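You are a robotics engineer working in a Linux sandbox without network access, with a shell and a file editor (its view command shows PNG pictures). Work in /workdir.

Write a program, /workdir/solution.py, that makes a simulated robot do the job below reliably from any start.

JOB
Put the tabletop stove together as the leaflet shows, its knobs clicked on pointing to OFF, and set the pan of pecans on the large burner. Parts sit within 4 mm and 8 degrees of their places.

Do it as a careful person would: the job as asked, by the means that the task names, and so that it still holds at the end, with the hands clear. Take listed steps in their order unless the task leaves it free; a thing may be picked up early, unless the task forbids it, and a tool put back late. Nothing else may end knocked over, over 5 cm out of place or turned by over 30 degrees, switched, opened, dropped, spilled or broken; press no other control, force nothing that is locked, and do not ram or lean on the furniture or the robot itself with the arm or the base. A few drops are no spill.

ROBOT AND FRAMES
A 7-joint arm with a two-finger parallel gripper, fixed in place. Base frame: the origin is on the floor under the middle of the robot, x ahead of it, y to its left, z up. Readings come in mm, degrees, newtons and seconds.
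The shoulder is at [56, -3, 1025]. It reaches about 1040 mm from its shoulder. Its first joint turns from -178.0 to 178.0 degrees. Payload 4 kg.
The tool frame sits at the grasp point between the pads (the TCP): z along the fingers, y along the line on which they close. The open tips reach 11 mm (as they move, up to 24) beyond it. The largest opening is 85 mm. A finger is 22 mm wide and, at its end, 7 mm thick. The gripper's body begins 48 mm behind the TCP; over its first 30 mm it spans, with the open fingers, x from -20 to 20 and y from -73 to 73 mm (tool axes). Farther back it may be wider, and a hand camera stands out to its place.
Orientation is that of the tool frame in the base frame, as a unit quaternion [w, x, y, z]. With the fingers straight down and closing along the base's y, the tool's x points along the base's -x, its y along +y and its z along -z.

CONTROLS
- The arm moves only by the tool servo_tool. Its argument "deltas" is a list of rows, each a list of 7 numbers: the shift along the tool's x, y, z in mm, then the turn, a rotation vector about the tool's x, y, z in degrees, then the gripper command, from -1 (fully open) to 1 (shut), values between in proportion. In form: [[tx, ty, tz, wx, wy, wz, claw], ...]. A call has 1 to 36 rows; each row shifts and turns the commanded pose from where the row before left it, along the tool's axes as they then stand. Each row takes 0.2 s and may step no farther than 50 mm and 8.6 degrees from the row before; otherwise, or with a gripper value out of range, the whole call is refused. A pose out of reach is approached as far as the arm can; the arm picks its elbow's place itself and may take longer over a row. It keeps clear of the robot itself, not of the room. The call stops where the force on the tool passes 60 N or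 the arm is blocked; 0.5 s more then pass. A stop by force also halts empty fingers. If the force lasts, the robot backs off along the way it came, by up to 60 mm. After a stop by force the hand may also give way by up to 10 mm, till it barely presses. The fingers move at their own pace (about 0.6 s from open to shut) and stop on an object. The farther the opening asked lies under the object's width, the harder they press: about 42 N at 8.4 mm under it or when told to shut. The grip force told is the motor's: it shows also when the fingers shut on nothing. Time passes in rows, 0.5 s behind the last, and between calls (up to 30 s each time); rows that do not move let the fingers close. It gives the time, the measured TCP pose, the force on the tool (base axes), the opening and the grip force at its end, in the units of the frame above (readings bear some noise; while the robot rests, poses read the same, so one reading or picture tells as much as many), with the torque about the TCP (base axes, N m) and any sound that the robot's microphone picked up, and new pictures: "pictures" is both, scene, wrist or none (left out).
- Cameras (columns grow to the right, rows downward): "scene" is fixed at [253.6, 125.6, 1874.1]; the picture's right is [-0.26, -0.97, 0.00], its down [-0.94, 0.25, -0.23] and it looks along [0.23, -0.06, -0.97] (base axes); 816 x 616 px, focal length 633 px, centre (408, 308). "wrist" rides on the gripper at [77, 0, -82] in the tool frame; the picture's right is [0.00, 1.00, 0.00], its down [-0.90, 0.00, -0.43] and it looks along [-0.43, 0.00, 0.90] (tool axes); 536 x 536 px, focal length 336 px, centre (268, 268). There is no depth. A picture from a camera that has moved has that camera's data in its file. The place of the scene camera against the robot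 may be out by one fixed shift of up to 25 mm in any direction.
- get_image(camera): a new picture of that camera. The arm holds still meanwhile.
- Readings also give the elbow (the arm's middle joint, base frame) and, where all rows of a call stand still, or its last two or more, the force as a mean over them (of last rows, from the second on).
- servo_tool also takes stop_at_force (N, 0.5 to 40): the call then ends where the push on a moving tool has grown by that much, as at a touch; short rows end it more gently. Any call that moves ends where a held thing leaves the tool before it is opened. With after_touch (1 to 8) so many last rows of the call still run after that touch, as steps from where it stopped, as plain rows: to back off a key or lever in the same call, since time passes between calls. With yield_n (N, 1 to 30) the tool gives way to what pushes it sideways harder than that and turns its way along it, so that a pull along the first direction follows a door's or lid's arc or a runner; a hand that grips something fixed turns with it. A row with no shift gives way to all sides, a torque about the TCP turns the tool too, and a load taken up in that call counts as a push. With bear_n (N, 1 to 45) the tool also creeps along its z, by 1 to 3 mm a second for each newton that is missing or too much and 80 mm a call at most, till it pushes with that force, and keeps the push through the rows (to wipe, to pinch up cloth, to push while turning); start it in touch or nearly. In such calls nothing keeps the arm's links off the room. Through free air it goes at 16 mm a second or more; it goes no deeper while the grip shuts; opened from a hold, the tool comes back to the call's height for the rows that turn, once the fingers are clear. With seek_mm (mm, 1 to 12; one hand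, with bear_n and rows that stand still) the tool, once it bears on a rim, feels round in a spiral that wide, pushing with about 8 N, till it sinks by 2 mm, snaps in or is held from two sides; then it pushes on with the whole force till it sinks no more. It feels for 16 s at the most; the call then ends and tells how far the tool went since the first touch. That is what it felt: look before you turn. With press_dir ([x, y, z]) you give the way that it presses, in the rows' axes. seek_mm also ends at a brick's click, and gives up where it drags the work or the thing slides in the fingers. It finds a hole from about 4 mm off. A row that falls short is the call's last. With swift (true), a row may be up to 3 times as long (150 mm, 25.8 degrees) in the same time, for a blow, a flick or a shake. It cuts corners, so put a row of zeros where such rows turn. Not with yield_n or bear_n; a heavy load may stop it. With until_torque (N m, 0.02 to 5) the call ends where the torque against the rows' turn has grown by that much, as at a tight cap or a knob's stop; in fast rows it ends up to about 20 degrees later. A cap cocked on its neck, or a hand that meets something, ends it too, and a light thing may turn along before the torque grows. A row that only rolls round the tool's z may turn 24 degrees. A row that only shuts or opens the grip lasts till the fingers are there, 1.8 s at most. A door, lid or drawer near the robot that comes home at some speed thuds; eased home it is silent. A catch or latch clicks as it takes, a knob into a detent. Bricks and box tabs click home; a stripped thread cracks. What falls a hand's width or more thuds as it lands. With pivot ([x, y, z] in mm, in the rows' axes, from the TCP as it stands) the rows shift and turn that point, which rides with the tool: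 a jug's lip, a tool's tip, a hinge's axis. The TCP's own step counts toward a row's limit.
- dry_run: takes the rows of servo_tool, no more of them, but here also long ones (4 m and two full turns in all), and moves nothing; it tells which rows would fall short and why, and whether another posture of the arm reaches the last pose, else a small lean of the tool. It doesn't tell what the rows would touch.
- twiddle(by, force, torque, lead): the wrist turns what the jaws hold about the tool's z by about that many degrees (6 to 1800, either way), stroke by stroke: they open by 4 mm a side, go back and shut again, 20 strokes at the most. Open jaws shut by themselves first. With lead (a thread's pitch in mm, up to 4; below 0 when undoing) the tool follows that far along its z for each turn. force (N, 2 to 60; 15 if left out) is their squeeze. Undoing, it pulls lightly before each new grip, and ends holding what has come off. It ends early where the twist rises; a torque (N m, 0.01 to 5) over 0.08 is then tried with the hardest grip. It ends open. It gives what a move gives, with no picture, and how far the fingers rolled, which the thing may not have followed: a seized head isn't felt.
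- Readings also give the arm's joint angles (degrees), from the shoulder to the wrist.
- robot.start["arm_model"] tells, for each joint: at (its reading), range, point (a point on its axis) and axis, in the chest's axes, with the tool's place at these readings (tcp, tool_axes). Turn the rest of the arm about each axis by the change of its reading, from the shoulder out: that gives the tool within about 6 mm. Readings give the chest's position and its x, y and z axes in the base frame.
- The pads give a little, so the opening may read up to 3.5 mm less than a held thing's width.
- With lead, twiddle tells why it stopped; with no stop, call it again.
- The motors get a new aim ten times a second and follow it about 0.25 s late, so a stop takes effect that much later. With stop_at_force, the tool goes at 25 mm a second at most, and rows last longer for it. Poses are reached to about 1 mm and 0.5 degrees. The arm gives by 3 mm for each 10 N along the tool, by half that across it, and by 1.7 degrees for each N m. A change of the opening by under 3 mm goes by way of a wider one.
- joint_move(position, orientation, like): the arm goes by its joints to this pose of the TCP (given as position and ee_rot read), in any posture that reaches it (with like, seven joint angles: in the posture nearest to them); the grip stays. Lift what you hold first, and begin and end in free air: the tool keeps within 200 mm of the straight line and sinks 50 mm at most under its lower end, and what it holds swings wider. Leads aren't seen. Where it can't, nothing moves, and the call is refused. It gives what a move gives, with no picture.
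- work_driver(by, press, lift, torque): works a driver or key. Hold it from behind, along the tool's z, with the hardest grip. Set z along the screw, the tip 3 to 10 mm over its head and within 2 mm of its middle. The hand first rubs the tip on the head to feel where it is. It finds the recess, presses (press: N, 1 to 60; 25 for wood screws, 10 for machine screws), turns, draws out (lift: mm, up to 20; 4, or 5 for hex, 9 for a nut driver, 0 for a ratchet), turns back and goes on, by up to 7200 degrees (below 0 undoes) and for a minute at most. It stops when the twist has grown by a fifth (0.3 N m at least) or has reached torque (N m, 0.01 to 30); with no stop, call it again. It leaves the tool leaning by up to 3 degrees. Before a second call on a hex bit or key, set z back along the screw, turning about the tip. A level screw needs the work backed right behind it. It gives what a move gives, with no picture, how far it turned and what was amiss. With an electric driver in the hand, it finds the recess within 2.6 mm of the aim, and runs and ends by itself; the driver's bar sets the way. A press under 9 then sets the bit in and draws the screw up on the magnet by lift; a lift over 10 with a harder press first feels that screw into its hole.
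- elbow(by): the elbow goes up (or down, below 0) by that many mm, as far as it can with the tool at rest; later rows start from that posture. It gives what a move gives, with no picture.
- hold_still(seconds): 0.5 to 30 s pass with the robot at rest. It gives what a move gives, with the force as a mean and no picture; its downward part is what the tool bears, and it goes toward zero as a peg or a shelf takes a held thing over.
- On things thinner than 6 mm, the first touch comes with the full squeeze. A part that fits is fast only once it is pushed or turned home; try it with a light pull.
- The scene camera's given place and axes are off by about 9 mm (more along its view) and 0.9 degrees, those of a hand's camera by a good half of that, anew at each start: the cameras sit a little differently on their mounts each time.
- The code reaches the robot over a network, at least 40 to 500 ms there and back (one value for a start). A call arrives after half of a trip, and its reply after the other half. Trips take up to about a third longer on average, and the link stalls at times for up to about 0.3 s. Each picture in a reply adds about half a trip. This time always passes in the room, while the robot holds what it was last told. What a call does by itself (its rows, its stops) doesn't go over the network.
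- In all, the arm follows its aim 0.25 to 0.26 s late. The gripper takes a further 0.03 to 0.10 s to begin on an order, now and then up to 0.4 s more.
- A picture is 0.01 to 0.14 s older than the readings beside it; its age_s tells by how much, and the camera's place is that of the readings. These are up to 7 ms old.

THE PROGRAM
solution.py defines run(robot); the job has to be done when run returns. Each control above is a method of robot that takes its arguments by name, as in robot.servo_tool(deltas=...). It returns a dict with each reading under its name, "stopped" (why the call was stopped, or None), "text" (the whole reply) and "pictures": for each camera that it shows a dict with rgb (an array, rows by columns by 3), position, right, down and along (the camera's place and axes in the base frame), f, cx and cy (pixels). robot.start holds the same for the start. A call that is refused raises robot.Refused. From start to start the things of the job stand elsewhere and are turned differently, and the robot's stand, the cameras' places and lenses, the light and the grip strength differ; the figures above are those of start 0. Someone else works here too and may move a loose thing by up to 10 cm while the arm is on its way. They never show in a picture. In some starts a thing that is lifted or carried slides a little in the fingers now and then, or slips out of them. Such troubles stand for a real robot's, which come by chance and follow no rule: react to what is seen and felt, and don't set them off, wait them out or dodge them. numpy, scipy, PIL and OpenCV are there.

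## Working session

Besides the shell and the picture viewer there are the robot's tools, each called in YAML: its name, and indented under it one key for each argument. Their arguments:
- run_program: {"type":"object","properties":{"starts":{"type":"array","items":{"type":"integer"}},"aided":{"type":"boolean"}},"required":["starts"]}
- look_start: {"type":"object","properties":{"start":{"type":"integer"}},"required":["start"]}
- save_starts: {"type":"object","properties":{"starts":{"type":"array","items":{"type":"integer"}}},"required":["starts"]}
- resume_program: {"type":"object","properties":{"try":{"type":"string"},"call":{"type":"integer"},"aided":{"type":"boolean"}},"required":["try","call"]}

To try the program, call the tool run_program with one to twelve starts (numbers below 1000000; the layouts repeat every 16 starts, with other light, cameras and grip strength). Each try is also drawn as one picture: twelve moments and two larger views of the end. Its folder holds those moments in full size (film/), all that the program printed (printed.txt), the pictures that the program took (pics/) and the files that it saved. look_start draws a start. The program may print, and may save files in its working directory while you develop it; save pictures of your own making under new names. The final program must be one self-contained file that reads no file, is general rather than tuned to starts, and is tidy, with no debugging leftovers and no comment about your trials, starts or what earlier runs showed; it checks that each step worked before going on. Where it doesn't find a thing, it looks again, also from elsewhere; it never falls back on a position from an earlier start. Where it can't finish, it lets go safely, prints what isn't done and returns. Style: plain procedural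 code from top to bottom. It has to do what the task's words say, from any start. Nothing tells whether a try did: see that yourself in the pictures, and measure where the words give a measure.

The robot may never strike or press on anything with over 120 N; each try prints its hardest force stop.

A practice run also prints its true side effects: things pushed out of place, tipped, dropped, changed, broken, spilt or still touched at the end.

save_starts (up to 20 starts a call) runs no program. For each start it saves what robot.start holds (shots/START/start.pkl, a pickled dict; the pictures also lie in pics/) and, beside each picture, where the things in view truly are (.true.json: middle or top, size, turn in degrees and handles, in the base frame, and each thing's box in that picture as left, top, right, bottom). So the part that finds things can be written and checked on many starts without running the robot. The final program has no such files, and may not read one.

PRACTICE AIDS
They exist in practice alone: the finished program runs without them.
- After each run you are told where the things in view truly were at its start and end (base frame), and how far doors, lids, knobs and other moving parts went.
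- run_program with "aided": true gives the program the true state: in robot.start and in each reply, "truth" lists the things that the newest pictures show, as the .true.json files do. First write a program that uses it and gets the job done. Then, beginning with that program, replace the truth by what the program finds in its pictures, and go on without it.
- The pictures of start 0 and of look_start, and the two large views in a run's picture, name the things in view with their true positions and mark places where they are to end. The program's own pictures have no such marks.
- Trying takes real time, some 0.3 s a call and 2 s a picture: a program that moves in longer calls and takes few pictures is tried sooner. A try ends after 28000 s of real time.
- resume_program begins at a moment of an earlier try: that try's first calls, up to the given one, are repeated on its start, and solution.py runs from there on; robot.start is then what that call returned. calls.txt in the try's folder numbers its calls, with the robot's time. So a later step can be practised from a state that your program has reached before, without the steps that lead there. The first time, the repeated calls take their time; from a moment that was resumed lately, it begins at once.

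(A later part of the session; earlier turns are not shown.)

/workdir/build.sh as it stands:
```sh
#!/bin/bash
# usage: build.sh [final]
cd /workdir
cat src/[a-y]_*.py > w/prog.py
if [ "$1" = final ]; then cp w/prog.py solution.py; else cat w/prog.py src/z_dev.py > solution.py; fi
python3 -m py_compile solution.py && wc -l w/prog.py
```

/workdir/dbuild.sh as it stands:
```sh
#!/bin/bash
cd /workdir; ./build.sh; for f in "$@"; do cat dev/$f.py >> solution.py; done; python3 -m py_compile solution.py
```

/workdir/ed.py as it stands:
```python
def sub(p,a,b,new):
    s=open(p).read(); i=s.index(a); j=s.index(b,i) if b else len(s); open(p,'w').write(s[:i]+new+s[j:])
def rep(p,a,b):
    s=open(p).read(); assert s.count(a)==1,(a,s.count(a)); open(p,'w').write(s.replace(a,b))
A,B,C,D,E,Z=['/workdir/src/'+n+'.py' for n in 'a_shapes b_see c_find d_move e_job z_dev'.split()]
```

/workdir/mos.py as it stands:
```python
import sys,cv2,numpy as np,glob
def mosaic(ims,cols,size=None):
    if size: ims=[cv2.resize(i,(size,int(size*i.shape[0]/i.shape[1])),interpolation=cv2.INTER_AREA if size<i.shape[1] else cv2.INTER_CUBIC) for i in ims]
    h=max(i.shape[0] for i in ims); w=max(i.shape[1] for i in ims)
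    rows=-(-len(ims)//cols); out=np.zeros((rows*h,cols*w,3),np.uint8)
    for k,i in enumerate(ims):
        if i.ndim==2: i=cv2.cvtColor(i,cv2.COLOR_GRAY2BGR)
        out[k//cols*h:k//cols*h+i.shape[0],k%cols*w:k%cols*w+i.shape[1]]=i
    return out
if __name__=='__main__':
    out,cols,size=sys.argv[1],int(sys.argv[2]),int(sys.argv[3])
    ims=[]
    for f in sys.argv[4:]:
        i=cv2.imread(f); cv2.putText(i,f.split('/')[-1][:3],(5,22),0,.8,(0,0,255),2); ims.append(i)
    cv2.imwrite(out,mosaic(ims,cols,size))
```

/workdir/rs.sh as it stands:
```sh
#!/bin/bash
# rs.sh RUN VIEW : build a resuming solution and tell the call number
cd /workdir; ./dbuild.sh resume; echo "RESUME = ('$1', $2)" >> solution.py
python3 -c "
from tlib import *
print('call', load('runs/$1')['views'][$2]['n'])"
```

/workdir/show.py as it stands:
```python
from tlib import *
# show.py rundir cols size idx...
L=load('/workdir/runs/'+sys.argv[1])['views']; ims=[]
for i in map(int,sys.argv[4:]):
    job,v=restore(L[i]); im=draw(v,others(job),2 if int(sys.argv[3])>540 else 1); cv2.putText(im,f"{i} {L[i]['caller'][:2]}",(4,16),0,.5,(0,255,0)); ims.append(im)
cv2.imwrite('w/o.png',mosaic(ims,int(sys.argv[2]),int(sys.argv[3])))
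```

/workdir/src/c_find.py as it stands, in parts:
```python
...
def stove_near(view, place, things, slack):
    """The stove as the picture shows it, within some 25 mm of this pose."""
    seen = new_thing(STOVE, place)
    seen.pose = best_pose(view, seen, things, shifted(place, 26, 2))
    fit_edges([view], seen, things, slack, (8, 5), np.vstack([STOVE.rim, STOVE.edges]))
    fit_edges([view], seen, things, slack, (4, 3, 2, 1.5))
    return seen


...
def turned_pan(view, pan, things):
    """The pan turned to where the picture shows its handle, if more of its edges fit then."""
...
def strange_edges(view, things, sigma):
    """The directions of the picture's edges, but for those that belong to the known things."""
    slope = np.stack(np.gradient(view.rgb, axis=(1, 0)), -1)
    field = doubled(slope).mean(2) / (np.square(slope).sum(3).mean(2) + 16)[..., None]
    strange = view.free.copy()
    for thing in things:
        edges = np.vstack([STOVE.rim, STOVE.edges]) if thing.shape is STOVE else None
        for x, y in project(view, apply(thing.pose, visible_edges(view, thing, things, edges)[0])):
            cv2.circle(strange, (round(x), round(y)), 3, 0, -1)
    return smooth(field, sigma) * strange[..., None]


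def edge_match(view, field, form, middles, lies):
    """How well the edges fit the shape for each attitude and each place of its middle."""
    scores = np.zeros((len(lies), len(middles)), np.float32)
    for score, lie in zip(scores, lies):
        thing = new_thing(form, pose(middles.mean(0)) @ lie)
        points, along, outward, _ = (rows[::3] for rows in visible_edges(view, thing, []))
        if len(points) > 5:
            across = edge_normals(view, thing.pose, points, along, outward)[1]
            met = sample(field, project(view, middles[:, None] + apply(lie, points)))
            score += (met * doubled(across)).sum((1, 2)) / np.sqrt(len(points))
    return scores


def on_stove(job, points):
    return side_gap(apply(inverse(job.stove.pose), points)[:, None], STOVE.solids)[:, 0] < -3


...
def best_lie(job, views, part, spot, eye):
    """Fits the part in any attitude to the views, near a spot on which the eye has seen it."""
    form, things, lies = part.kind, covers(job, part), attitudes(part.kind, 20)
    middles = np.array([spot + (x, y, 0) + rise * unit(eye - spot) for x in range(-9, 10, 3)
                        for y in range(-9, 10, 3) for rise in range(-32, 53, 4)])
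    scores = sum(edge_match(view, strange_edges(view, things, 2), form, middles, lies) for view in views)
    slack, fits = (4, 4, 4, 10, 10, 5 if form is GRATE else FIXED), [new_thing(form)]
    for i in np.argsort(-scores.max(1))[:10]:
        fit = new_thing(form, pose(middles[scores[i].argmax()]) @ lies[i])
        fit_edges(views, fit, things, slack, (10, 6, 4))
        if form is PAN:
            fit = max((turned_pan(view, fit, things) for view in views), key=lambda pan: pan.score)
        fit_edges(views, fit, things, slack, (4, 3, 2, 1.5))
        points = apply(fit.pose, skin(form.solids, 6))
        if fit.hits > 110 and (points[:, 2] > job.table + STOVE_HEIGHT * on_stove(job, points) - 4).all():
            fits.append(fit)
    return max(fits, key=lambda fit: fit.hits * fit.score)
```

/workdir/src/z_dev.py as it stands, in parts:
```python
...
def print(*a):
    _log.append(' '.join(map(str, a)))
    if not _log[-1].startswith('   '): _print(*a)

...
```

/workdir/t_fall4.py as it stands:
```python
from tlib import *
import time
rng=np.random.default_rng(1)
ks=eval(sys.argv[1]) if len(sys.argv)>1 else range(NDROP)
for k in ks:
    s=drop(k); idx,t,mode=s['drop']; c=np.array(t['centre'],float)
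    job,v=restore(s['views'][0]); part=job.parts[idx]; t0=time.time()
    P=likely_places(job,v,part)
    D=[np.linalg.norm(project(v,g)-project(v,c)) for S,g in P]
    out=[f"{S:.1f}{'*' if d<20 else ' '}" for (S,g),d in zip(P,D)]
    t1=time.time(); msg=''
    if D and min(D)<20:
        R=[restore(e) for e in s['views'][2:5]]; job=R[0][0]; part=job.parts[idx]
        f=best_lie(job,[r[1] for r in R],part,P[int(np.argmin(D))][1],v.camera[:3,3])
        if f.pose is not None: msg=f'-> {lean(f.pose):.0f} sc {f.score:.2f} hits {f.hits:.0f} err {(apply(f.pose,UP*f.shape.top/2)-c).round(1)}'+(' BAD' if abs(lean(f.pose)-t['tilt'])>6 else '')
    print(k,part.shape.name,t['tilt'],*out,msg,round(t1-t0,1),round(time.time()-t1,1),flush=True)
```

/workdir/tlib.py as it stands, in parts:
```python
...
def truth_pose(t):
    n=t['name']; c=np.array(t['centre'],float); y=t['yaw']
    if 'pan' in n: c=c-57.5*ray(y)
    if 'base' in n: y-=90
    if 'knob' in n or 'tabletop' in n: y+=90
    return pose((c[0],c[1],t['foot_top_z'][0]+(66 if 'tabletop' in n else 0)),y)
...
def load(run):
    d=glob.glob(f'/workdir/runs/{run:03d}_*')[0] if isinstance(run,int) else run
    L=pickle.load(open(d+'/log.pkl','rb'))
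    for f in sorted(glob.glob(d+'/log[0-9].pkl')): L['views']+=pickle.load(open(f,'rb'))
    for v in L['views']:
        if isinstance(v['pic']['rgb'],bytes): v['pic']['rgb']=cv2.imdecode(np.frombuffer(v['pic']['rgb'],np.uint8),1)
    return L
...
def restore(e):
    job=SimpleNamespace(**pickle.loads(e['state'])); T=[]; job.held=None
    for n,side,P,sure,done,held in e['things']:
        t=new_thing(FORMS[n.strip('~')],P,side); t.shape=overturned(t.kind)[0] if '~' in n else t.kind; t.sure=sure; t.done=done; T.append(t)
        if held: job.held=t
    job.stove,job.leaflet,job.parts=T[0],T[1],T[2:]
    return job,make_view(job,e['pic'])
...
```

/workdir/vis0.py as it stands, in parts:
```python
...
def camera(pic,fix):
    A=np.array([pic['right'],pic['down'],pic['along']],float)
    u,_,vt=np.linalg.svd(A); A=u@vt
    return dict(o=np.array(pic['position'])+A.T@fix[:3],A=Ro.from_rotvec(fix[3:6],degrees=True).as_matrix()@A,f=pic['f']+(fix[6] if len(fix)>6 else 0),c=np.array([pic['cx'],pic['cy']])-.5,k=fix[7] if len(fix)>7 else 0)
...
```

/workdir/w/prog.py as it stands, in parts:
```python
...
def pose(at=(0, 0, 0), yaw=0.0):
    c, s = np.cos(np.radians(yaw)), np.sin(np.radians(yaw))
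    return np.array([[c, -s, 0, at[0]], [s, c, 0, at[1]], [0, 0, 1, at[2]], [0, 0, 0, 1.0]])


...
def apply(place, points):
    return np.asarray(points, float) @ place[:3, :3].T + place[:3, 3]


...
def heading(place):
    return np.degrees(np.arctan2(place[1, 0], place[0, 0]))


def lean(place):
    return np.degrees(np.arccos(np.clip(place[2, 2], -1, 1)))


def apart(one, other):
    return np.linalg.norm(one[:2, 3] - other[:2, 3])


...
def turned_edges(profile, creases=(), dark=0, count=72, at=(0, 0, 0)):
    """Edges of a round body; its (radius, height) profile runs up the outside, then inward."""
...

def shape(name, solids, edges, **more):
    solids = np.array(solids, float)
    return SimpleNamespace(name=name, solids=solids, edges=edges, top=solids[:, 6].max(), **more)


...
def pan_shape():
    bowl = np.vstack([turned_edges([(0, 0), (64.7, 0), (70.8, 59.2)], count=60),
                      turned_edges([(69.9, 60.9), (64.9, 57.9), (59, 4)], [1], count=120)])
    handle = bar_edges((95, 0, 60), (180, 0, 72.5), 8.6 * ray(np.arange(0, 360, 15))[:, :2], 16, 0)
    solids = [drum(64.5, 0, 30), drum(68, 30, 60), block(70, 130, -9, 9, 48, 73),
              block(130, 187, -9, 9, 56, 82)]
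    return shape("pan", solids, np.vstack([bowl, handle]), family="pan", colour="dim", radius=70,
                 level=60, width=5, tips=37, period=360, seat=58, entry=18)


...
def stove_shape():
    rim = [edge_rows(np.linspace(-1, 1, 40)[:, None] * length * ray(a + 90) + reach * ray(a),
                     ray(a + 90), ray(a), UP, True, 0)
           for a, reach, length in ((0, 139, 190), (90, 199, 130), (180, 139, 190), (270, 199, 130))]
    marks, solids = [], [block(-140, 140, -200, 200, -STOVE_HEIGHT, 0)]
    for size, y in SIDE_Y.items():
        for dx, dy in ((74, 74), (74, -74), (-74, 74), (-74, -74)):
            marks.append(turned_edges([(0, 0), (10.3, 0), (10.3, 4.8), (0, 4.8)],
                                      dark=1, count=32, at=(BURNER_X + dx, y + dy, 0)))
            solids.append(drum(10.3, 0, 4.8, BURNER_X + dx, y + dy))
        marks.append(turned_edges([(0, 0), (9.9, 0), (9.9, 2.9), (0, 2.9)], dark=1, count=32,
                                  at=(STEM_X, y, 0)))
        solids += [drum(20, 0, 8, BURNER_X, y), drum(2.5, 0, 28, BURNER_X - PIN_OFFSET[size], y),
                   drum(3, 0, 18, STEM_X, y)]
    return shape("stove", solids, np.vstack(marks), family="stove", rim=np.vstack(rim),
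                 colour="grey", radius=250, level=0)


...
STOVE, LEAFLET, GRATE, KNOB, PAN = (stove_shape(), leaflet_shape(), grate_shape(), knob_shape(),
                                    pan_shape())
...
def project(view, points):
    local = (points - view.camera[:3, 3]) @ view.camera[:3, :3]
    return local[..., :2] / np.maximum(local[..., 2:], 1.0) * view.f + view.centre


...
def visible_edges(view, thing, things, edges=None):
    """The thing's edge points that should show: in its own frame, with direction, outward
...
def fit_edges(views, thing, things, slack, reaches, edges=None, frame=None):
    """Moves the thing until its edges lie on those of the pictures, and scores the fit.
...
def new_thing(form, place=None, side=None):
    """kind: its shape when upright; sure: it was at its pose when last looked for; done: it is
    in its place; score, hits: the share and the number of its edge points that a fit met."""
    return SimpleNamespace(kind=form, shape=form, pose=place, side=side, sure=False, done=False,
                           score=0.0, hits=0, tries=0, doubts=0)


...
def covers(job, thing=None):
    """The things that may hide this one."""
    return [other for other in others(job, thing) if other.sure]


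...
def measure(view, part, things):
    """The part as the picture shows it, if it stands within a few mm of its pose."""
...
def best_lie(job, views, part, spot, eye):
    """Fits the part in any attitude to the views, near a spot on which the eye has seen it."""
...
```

View /workdir/w/o.png

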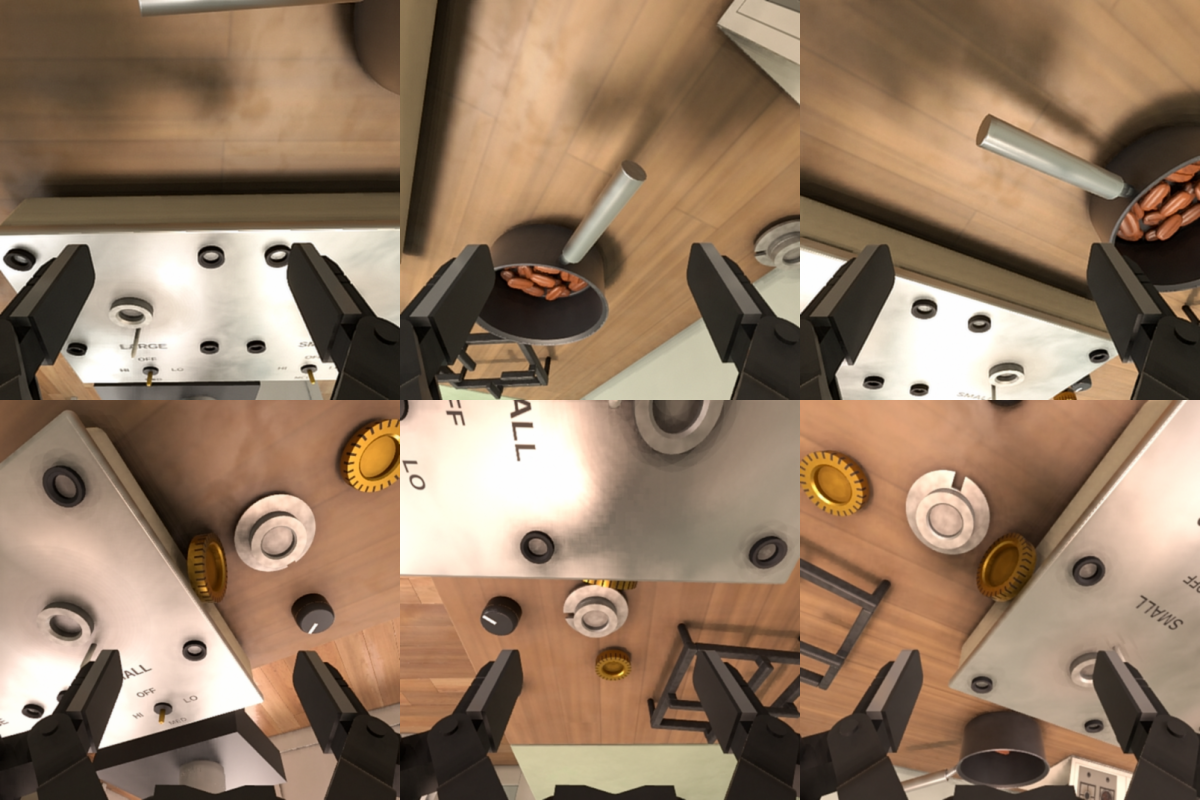

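resume_program:
  try: "022_start227"
  call: 269
  aided: true

```text
start 227: the program ran to its end; ended at 1278 s after 90 calls; force stops 0; side effects: none; picture: runs/023_start227/film.png
truly, at the start (base frame, mm): tabletop stove middle [516.0, -132.0, 787.0], turned -90.0 degrees; large burner base middle [437.0, 146.0, 753.0], turned -42.0 degrees; large flame ring middle [508.0, 327.0, 749.0], turned -138.0 degrees; large burner cap middle [406.0, 288.0, 747.0], turned -30.0 degrees; burner grate middle [713.0, 233.0, 769.0], turned 77.0 degrees; small burner base middle [488.0, -397.0, 753.0], turned -79.0 degrees; small flame ring middle [434.0, -544.0, 749.0], turned 115.0 degrees; small burner cap middle [510.0, -487.0, 747.0], turned -103.0 degrees; burner grate middle [683.0, -494.0, 769.0], turned 149.0 degrees; pecan pan middle [838.0, -240.0, 781.0], turned 28.0 degrees; stove knob middle [567.0, 131.0, 752.0], turned -170.0 degrees; stove knob middle [404.0, -410.0, 752.0], turned -55.0 degrees
truly, at the end (base frame, mm): tabletop stove middle [516.0, -132.0, 787.0], turned -90.0 degrees; large burner base middle [555.0, -32.0, 819.0], turned -91.0 degrees; burner grate middle [555.0, -31.0, 835.0], turned 90.0 degrees; small burner base middle [556.0, -232.0, 819.0], turned -89.0 degrees; small burner cap middle [555.0, -230.0, 845.0], turned -88.0 degrees; burner grate middle [556.0, -233.0, 835.0], turned 180.0 degrees; pecan pan middle [599.0, -68.0, 905.0], turned -24.0 degrees; stove knob middle [419.0, -232.0, 821.0], turned -90.0 degrees; stove knob middle [419.0, -32.0, 821.0], turned -92.0 degrees; stove leaflet middle [925.0, 158.0, 873.0], turned -89.0 degrees
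Stuck the pan was not found
calls 90 views 45 sim time 1277.6 cpu 229
```

```bash
cd /workdir; sed -i 's/STOVE.solids)\[:, 0\] < -3/STOVE.solids)[:, 0] < -12/' src/c_find.py; ./build.sh; cut -c1-170 runs/023_start227/dev.txt | head -12; python3 show.py 023_start227 4 400 10 11 12 13
```

```text
1590 w/prog.py
   [17 t=835 v8] search pan [549.  -48.1 740.7] h0.0 l0.0
   [19 t=842 v9] likely_places [(2.6, [546.0, -42.0, 848.0]), (2.4, [546.0, -45.0, 906.0]), (1.6, [510.0, -57.0, 848.0])]
   [25 t=878 v12] best_lie pan spot [545.9 -41.7 847.7] -> [546.8 -41.4 806.2] h-120.2 l2.9 sc 0.29 hits 114
   [27 t=892 v13] likely_places [(2.0, [545.0, -47.0, 848.0]), (1.7, [311.0, 22.0, 782.0]), (1.6, [545.0, -44.0, 906.0])]
   [33 t=928 v16] best_lie pan spot [545.9 -44.7 905.7] -> [544.4 -44.5 874.9] h-21.0 l6.7 sc 0.39 hits 187
   [35 t=945 v17] likely_places [(2.0, [879.0, 165.0, 782.0]), (1.6, [855.0, 24.0, 782.0]), (1.6, [888.0, 6.0, 782.0])]
   [41 t=979 v20] best_lie pan spot [879.1 165.3 781.7] -> None sc 0.00 hits 0
   [43 t=992 v21] likely_places [(1.8, [305.0, -199.0, 782.0]), (1.3, [308.0, -328.0, 782.0]), (1.3, [548.0, -244.0, 848.0])]
   [49 t=1028 v24] best_lie pan spot [ 304.9 -199.5  781.7] -> None sc 0.00 hits 0
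   [51 t=1043 v25] likely_places [(1.3, [689.0, -262.0, 782.0]), (1.2, [614.0, -376.0, 782.0]), (1.2, [599.0, -238.0, 848.0])]
   [57 t=1077 v28] best_lie pan spot [311.3  21.8 781.7] -> None sc 0.00 hits 0
   [59 t=1094 v29] likely_places [(1.6, [314.0, 230.0, 782.0]), (1.3, [293.0, 194.0, 782.0]), (1.2, [344.0, 350.0, 782.0])]
```

View /workdir/w/o.png

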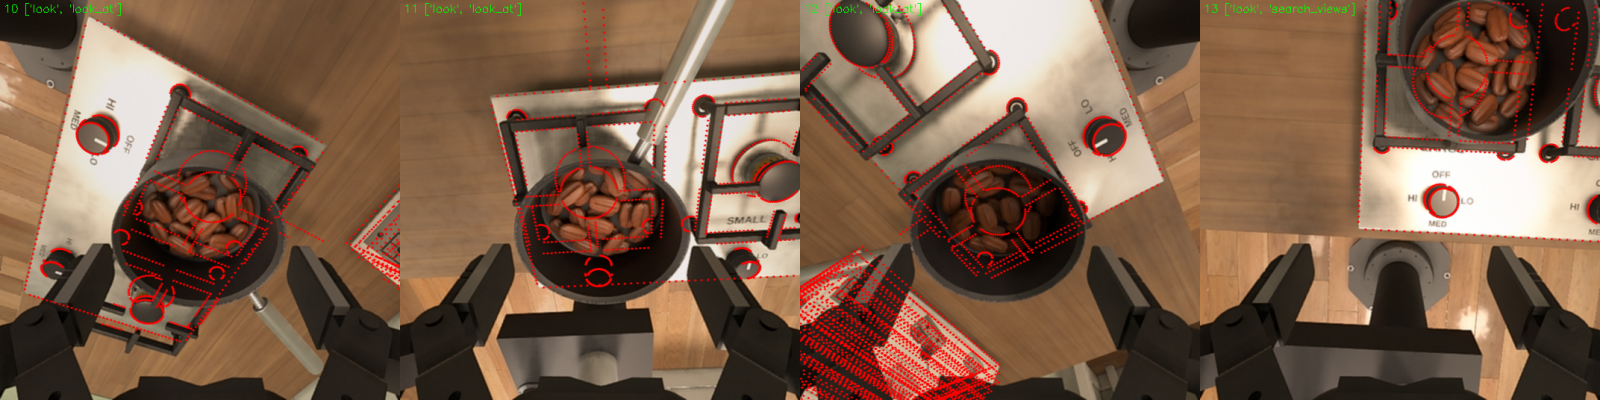

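```bash
cd /workdir; cat > t_p4.py <<'E'
from tlib import *
import prog
base=PAN.edges.copy()
outer=turned_edges([(64.7,0),(70.8,59.2),(69.9,60.9),(64.9,57.9)],[],count=120)
R={0:[],1:[]}
for run in ('020_start208','020_start202','020_start210','019_start139','019_start121'):
    for i,e in enumerate(load('runs/'+run)['views']):
        T=[t for t in e['truth'] if 'pan' in t['name'] and t['tilt']==0]
        if not T or i<8 or e['things'][-1][2] is None: continue
        P=truth_pose(T[0])
        if apart(P,e['things'][-1][2])>8 or np.linalg.norm(np.array(e['pic']['position'])[:2]-P[:2,3])>130: continue
        job,v=restore(e); pan=job.parts[10]; out=[]
        for k,ed in enumerate((base,np.vstack([base,outer]))):
            PAN.edges=ed
            s=measure(v,new_thing(PAN,pose((1.5,-1.5,0))@P),covers(job,pan))
            R[k].append([s.score,*(s.pose-P)[:2,3],v.camera[2,3]-P[2,3]])
for k in R:
    a=np.array(R[k]); 
    for m in (a[:,3]<170,a[:,3]>=170):
        print(k,m.sum(),'score min/mean',a[m,0].min(),a[m,0].mean(),'err rms/max',np.sqrt((a[m,1:3]**2).sum(1).mean()),np.hypot(*a[m,1:3].T).max())
L=load('runs/023_start227')['views']
for ed in (base,np.vstack([base,outer])):
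    PAN.edges=ed
    for ii,spot,ey in (((10,11,12),[545.9,-41.7,847.7],9),((14,15,16),[545.9,-44.7,905.7],13)):
        R=[restore(L[i]) for i in ii]; job=R[0][0]
        f=best_lie(job,[r[1] for r in R],job.parts[10],np.array(spot),restore(L[ey])[1].camera[:3,3])
        print(f.pose is not None and (f.pose[:3,3],heading(f.pose),lean(f.pose)),f.score,f.hits)
E
python3 t_p4.py
```

```text
0 31 score min/mean 0.4897959183673469 0.6976554751633428 err rms/max 1.0539471850864657 2.1745266571952593
0 84 score min/mean 0.5369127516778524 0.7937813952987528 err rms/max 1.0050976521349464 2.54092976048397
1 31 score min/mean 0.3709677419354839 0.6414537856289325 err rms/max 1.053326743201721 2.2131425604077855
1 84 score min/mean 0.4207920792079208 0.5872317798562114 err rms/max 1.0534820006042624 2.5527830108171576
(array([546.12, -42.74, 806.96]), np.float64(179.90894452284505), np.float64(1.664399592871411)) 0.2891832229580574 131.0
(array([544.47, -44.29, 875.01]), np.float64(-19.90815919941275), np.float64(7.095297624998862)) 0.40292275574112735 193.0
(array([544.67, -44.45, 865.01]), np.float64(-23.529322855078572), np.float64(0.2683924081316892)) 0.7007194244604317 487.0
(array([544.76, -44.64, 865.05]), np.float64(-23.487036688128285), np.float64(0.2067930219601598)) 0.7150395778364116 542.0
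```

```bash
cd /workdir; python3 - <<'X'
from ed import *
rep(A,'''def shape(name, solids, edges, **more):
    solids = np.array(solids, float)
    return SimpleNamespace(name=name, solids=solids, edges=edges, top=solids[:, 6].max(), **more)
''','''def shape(name, solids, edges, rim=np.zeros((0, 14)), **more):
    """The rim holds edges that are plain to see but too rounded for exact measuring."""
    solids = np.array(solids, float)
    return SimpleNamespace(name=name, solids=solids, edges=edges, rim=rim, top=solids[:, 6].max(),
                           **more)


def all_edges(form):
    return np.vstack([form.rim, form.edges])
''')
rep(A,'''    return shape("pan", solids, np.vstack([bowl, handle]), family="pan", colour="dim", radius=70,
                 level=60, width=5, tips=37, period=360, seat=58, entry=18)''','''    rim = turned_edges([(64.7, 0), (70.8, 59.2), (69.9, 60.9), (64.9, 57.9)], count=120)
    return shape("pan", solids, np.vstack([bowl, handle]), rim, family="pan", colour="dim",
                 radius=70, level=60, width=5, tips=37, period=360, seat=58, entry=18)''')
rep(A,'''np.vstack(marks), family="stove", rim=np.vstack(rim),''','''np.vstack(marks), np.vstack(rim), family="stove",''')
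rep(C,"(8, 5), np.vstack([STOVE.rim, STOVE.edges]))","(8, 5), all_edges(STOVE))")
rep(C,'''        edges = np.vstack([STOVE.rim, STOVE.edges]) if thing.shape is STOVE else None
        for x, y in project(view, apply(thing.pose, visible_edges(view, thing, things, edges)[0])):
''','''        points = visible_edges(view, thing, things, all_edges(thing.shape))[0]
        for x, y in project(view, apply(thing.pose, points)):
''')
rep(C,'''(rows[::3] for rows in visible_edges(view, thing, []))''','''(rows[::3] for rows in visible_edges(view, thing, [], all_edges(form)))''')
rep(C,'''        fit_edges(views, fit, things, slack, (10, 6, 4))
        if form is PAN:
            fit = max((turned_pan(view, fit, things) for view in views), key=lambda pan: pan.score)
        fit_edges(views, fit, things, slack, (4, 3, 2, 1.5))
''','''        fit_edges(views, fit, things, slack, (10, 6, 4), all_edges(form))
        if form is PAN:
            fit = max((turned_pan(view, fit, things) for view in views), key=lambda pan: pan.score)
        fit_edges(views, fit, things, slack, (4, 3, 2, 1.5), all_edges(form))
''')
X
./rs.sh 022_start234 79; python3 t_fall4.py "[24,16]"
```

```text
1597 w/prog.py
call 258
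24 large flame ring 72 2.4  2.0* 1.3  -> 72 sc 0.76 hits 259 err [-0.8  1.1  0.7] 3.0 4.0
16 knob 90 2.2* 2.0  1.8  -> 89 sc 0.72 hits 207 err [ 0.  -1.3 -0.5] 0.5 3.5
```

resume_program:
  try: "022_start234"
  call: 258
  aided: true

```text
start 234: the program ran to its end; ended at 881 s after 44 calls; force stops 0; side effects: none; picture: runs/024_start234/film.png
truly, at the start (base frame, mm): tabletop stove middle [439.0, -18.0, 787.0], turned -89.0 degrees; large burner base middle [402.0, 256.0, 753.0], turned -99.0 degrees; large flame ring middle [402.0, 373.0, 749.0], turned 70.0 degrees; large burner cap middle [318.0, 401.0, 747.0], turned 90.0 degrees; burner grate middle [569.0, 328.0, 769.0], turned 24.0 degrees; small burner base middle [323.0, -319.0, 753.0], turned -96.0 degrees; small flame ring middle [448.0, -495.0, 749.0], turned -23.0 degrees; small burner cap middle [424.0, -414.0, 747.0], turned 5.0 degrees; burner grate middle [557.0, -364.0, 769.0], turned -89.0 degrees; pecan pan middle [753.0, -105.0, 781.0], turned 52.0 degrees; stove knob middle [308.0, 239.0, 752.0], turned -113.0 degrees; stove knob middle [413.0, -269.0, 752.0], turned -151.0 degrees
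truly, at the end (base frame, mm): tabletop stove middle [439.0, -18.0, 787.0], turned -89.0 degrees; burner grate middle [479.0, 83.0, 835.0], turned 1.0 degrees; small burner base middle [481.0, -118.0, 819.0], turned -90.0 degrees; small flame ring middle [481.0, -118.0, 835.0], turned 39.0 degrees; small burner cap middle [481.0, -117.0, 845.0], turned 6.0 degrees; burner grate middle [481.0, -118.0, 835.0], turned -89.0 degrees; pecan pan middle [507.0, 132.0, 905.0], turned 60.0 degrees; stove knob middle [340.0, 81.0, 821.0], turned -88.0 degrees; stove knob middle [343.0, -119.0, 821.0], turned -97.0 degrees
DONE
calls 44 views 19 sim time 880.2 cpu 51
```

```bash
cd /workdir; cut -c1-170 runs/024_start234/dev.txt | head -40
```

```text
   [17 t=771 v8] search pan [488.8  47.4 739.6] h0.0 l0.0
   [19 t=778 v9] likely_places [(3.1, [485.0, 50.0, 905.0]), (2.7, [479.0, 53.0, 847.0]), (2.0, [515.0, 56.0, 847.0])]
   [25 t=827 v12] best_lie pan spot [485.4  50.3 904.6] -> [486.9  51.7 863.7] h67.9 l0.3 sc 0.76 hits 578
   [27 t=843 v13] plan_grasp pan [487.1  51.7 863.7] h67.8 l0.0 pick [ 9.9 -0.   5.5] room 100 strain 2 | place [-1.2 -0.   5.5] room 100 strain 2
   [32 t=854 v15] stands_at True sc 0.81 pan
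   [37 t=869 v15] lower 1.6 True off [-0.8  0.1  1.6  0.4 -0.7  0.1] 
   [39 t=871 v16] centre_pan sc 0.73 [-1.1 -0.8  0.   0.  -0.  -0. ]
   [42 t=876 v17] sits_at True sc 0.95 [ 0.3 -0.4  0.4 -0.1 -0.   0. ] pan
   [44 t=880 v18] stove_near sc 0.88 [438.8 -17.4 805.6] h0.9 l0.0
   [44 t=880 v18] stands_at True sc 0.87 grate
   [44 t=880 v18] stands_at True sc 0.94 knob
   [44 t=880 v18] stands_at True sc 0.93 knob
   [44 t=880 v18] stands_at True sc 0.91 pan
   [44 t=880 v18] review [438.4 -17.5 805.6] h0.9 l0.0 [1, 1, 1, 1, 1, 1, 1, 1, 1, 1, 1]
DONE
calls 44 views 19 sim time 880.2 cpu 51
```

```bash
cd /workdir; sed -i "s/^SHARE = .*/SHARE = dict(pan=0.4, grate=0.8, base=0.4, ring=0.3, cap=0.3, knob=0.3)/" dev/inject.py; ./dbuild.sh inject
```

```text
1597 w/prog.py
```

run_program:
  starts: [229,226,237]
  aided: true

```text
start 229: the program ran to its end; ended at 977 s after 312 calls; force stops 0; side effects: none; picture: runs/025_start229/film.png
truly, at the start (base frame, mm): tabletop stove middle [464.0, -125.0, 787.0], turned -89.0 degrees; large burner base middle [464.0, 145.0, 753.0], turned 81.0 degrees; large flame ring middle [371.0, 295.0, 749.0], turned 178.0 degrees; large burner cap middle [475.0, 298.0, 747.0], turned -41.0 degrees; burner grate middle [647.0, 240.0, 769.0], turned 69.0 degrees; small burner base middle [424.0, -418.0, 753.0], turned -82.0 degrees; small flame ring middle [439.0, -511.0, 749.0], turned 43.0 degrees; small burner cap middle [538.0, -473.0, 747.0], turned -135.0 degrees; burner grate middle [714.0, -483.0, 769.0], turned -79.0 degrees; pecan pan middle [787.0, -176.0, 781.0], turned 17.0 degrees; stove knob middle [377.0, 130.0, 752.0], turned -93.0 degrees; stove knob middle [344.0, -560.0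, 752.0], turned 172.0 degrees
truly, at the end (base frame, mm): tabletop stove middle [464.0, -125.0, 787.0], turned -89.0 degrees; burner grate middle [504.0, -25.0, 835.0], turned 1.0 degrees; small burner base middle [505.0, -225.0, 819.0], turned -90.0 degrees; small flame ring middle [505.0, -224.0, 835.0], turned 98.0 degrees; small burner cap middle [505.0, -224.0, 845.0], turned -120.0 degrees; burner grate middle [505.0, -225.0, 835.0], turned 0.0 degrees; pecan pan middle [530.0, 26.0, 905.0], turned 62.0 degrees; stove knob middle [366.0, -26.0, 821.0], turned -89.0 degrees; stove knob middle [368.0, -226.0, 821.0], turned -89.0 degrees
Again: the small flame ring has slipped out of the fingers.
DROP flip large burner cap v 39 pitch 73 at [446. 238. 740.] [([422.0, 284.0, 747.0], 180)]
Again: dropped.
Again: the knob is not between the fingers.
Again: the pan has been moved.
Again: the pan has been moved.
The stove is together and the pan stands on the large burner.
calls 312 views 103 sim time 976.2 cpu 136

start 226: the program ran to its end; ended at 1592 s after 419 calls; force stops 0; side effects: none; picture: runs/025_start226/film.png
truly, at the start (base frame, mm): tabletop stove middle [422.0, 22.0, 787.0], turned 83.0 degrees; large burner base middle [364.0, 309.0, 753.0], turned -97.0 degrees; large flame ring middle [456.0, 510.0, 749.0], turned -139.0 degrees; large burner cap middle [277.0, 407.0, 747.0], turned 100.0 degrees; burner grate middle [620.0, 377.0, 769.0], turned -16.0 degrees; small burner base middle [405.0, -263.0, 753.0], turned -92.0 degrees; small flame ring middle [355.0, -447.0, 749.0], turned -98.0 degrees; small burner cap middle [424.0, -361.0, 747.0], turned -85.0 degrees; burner grate middle [581.0, -355.0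, 769.0], turned -8.0 degrees; pecan pan middle [708.0, -74.0, 781.0], turned -97.0 degrees; stove knob middle [479.0, 427.0, 752.0], turned 48.0 degrees; stove knob middle [292.0, -267.0, 752.0], turned -68.0 degrees
truly, at the end (base frame, mm): tabletop stove middle [422.0, 22.0, 787.0], turned 83.0 degrees; burner grate middle [395.0, 126.0, 835.0], turned -7.0 degrees; small burner base middle [396.0, 127.0, 819.0], turned 82.0 degrees; small burner cap middle [396.0, 128.0, 845.0], turned -18.0 degrees; burner grate middle [369.0, -72.0, 835.0], turned 173.0 degrees; pecan pan middle [315.0, -53.0, 905.0], turned -94.0 degrees; stove knob middle [531.0, 108.0, 821.0], turned 83.0 degrees; stove leaflet middle [834.0, 325.0, 873.0], turned -90.0 degrees
DROP near large burner base v 11 pitch 21 at [481. 396. 741.] [([484.0, 388.0, 759.0], 22)]
Again: dropped.
Again: the small burner base is not between the fingers.
DROP edge grate v 58 pitch 5 at [391. 239. 807.] [([620.0, 377.0, 769.0], 0), ([395.0, 246.0, 801.0], 26)]
Again: dropped.
DROP flip knob v 86 pitch 73 at [ 381. -268.  741.] [([480.0, 430.0, 752.0], 0), ([399.0, -229.0, 752.0], 0)]
Again: dropped.
DROP stove pan v 105 pitch 0 at [329. -12. 807.] [([319.0, -55.0, 907.0], 15)]
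Again: dropped.
Stopped: the pan was not found.
Not in place: pan
calls 419 views 152 sim time 1592.0 cpu 556

start 237: the program ran to its end; ended at 706 s after 207 calls; force stops 0; side effects: none; picture: runs/025_start237/film.png
truly, at the start (base frame, mm): tabletop stove middle [580.0, -25.0, 787.0], turned -90.0 degrees; large burner base middle [558.0, 278.0, 753.0], turned -95.0 degrees; large flame ring middle [573.0, 378.0, 749.0], turned -10.0 degrees; large burner cap middle [453.0, 273.0, 747.0], turned -97.0 degrees; burner grate middle [714.0, 297.0, 769.0], turned -82.0 degrees; small burner base middle [596.0, -326.0, 753.0], turned -131.0 degrees; small flame ring middle [552.0, -423.0, 749.0], turned 13.0 degrees; small burner cap middle [451.0, -338.0, 747.0], turned -38.0 degrees; burner grate middle [795.0, -364.0, 769.0], turned 167.0 degrees; pecan pan middle [898.0, -146.0, 781.0], turned -18.0 degrees; stove knob middle [486.0, 379.0, 752.0], turned -166.0 degrees; stove knob middle [470.0, -267.0, 752.0], turned -77.0 degrees
truly, at the end (base frame, mm): tabletop stove middle [580.0, -25.0, 787.0], turned -90.0 degrees; large burner base middle [866.0, -10.0, 753.0], turned -161.0 degrees; large flame ring middle [573.0, 378.0, 749.0], turned -10.0 degrees; large burner cap middle [544.0, 244.0, 747.0], turned 173.0 degrees; burner grate middle [714.0, 297.0, 769.0], turned -82.0 degrees; small burner base middle [596.0, -326.0, 753.0], turned -131.0 degrees; small flame ring middle [552.0, -423.0, 749.0], turned 13.0 degrees; small burner cap middle [451.0, -338.0, 747.0], turned -38.0 degrees; burner grate middle [795.0, -364.0, 769.0], turned 167.0 degrees; pecan pan middle [898.0, -146.0, 781.0], turned -18.0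 degrees; stove knob middle [486.0, 379.0, 752.0], turned -166.0 degrees; stove knob middle [470.0, -267.0, 752.0], turned -77.0 degrees
DROP flip large burner base v 11 pitch 73 at [558. 278. 740.] [([500.0, 309.0, 753.0], 179)]
Again: dropped.
Again: the large burner cap lay in the way of the large burner base.
Again: the arm has not reached its pose.
Again: the arm has not reached its pose.
Again: the arm has not reached its pose.
Again: the arm has not reached its pose.
Again: the arm has not reached its pose.
Again: the arm has not reached its pose.
Again: the arm has not reached its pose.
Again: the arm has not reached its pose.
Again: the arm has not reached its pose.
Again: the arm has not reached its pose.
Stopped: the large burner base could not be put in its place.
Not in place: large burner base, small burner base, large flame ring, small flame ring, large burner cap, small burner cap, grate, grate, knob, knob, pan
calls 207 views 77 sim time 706.3 cpu 177
```

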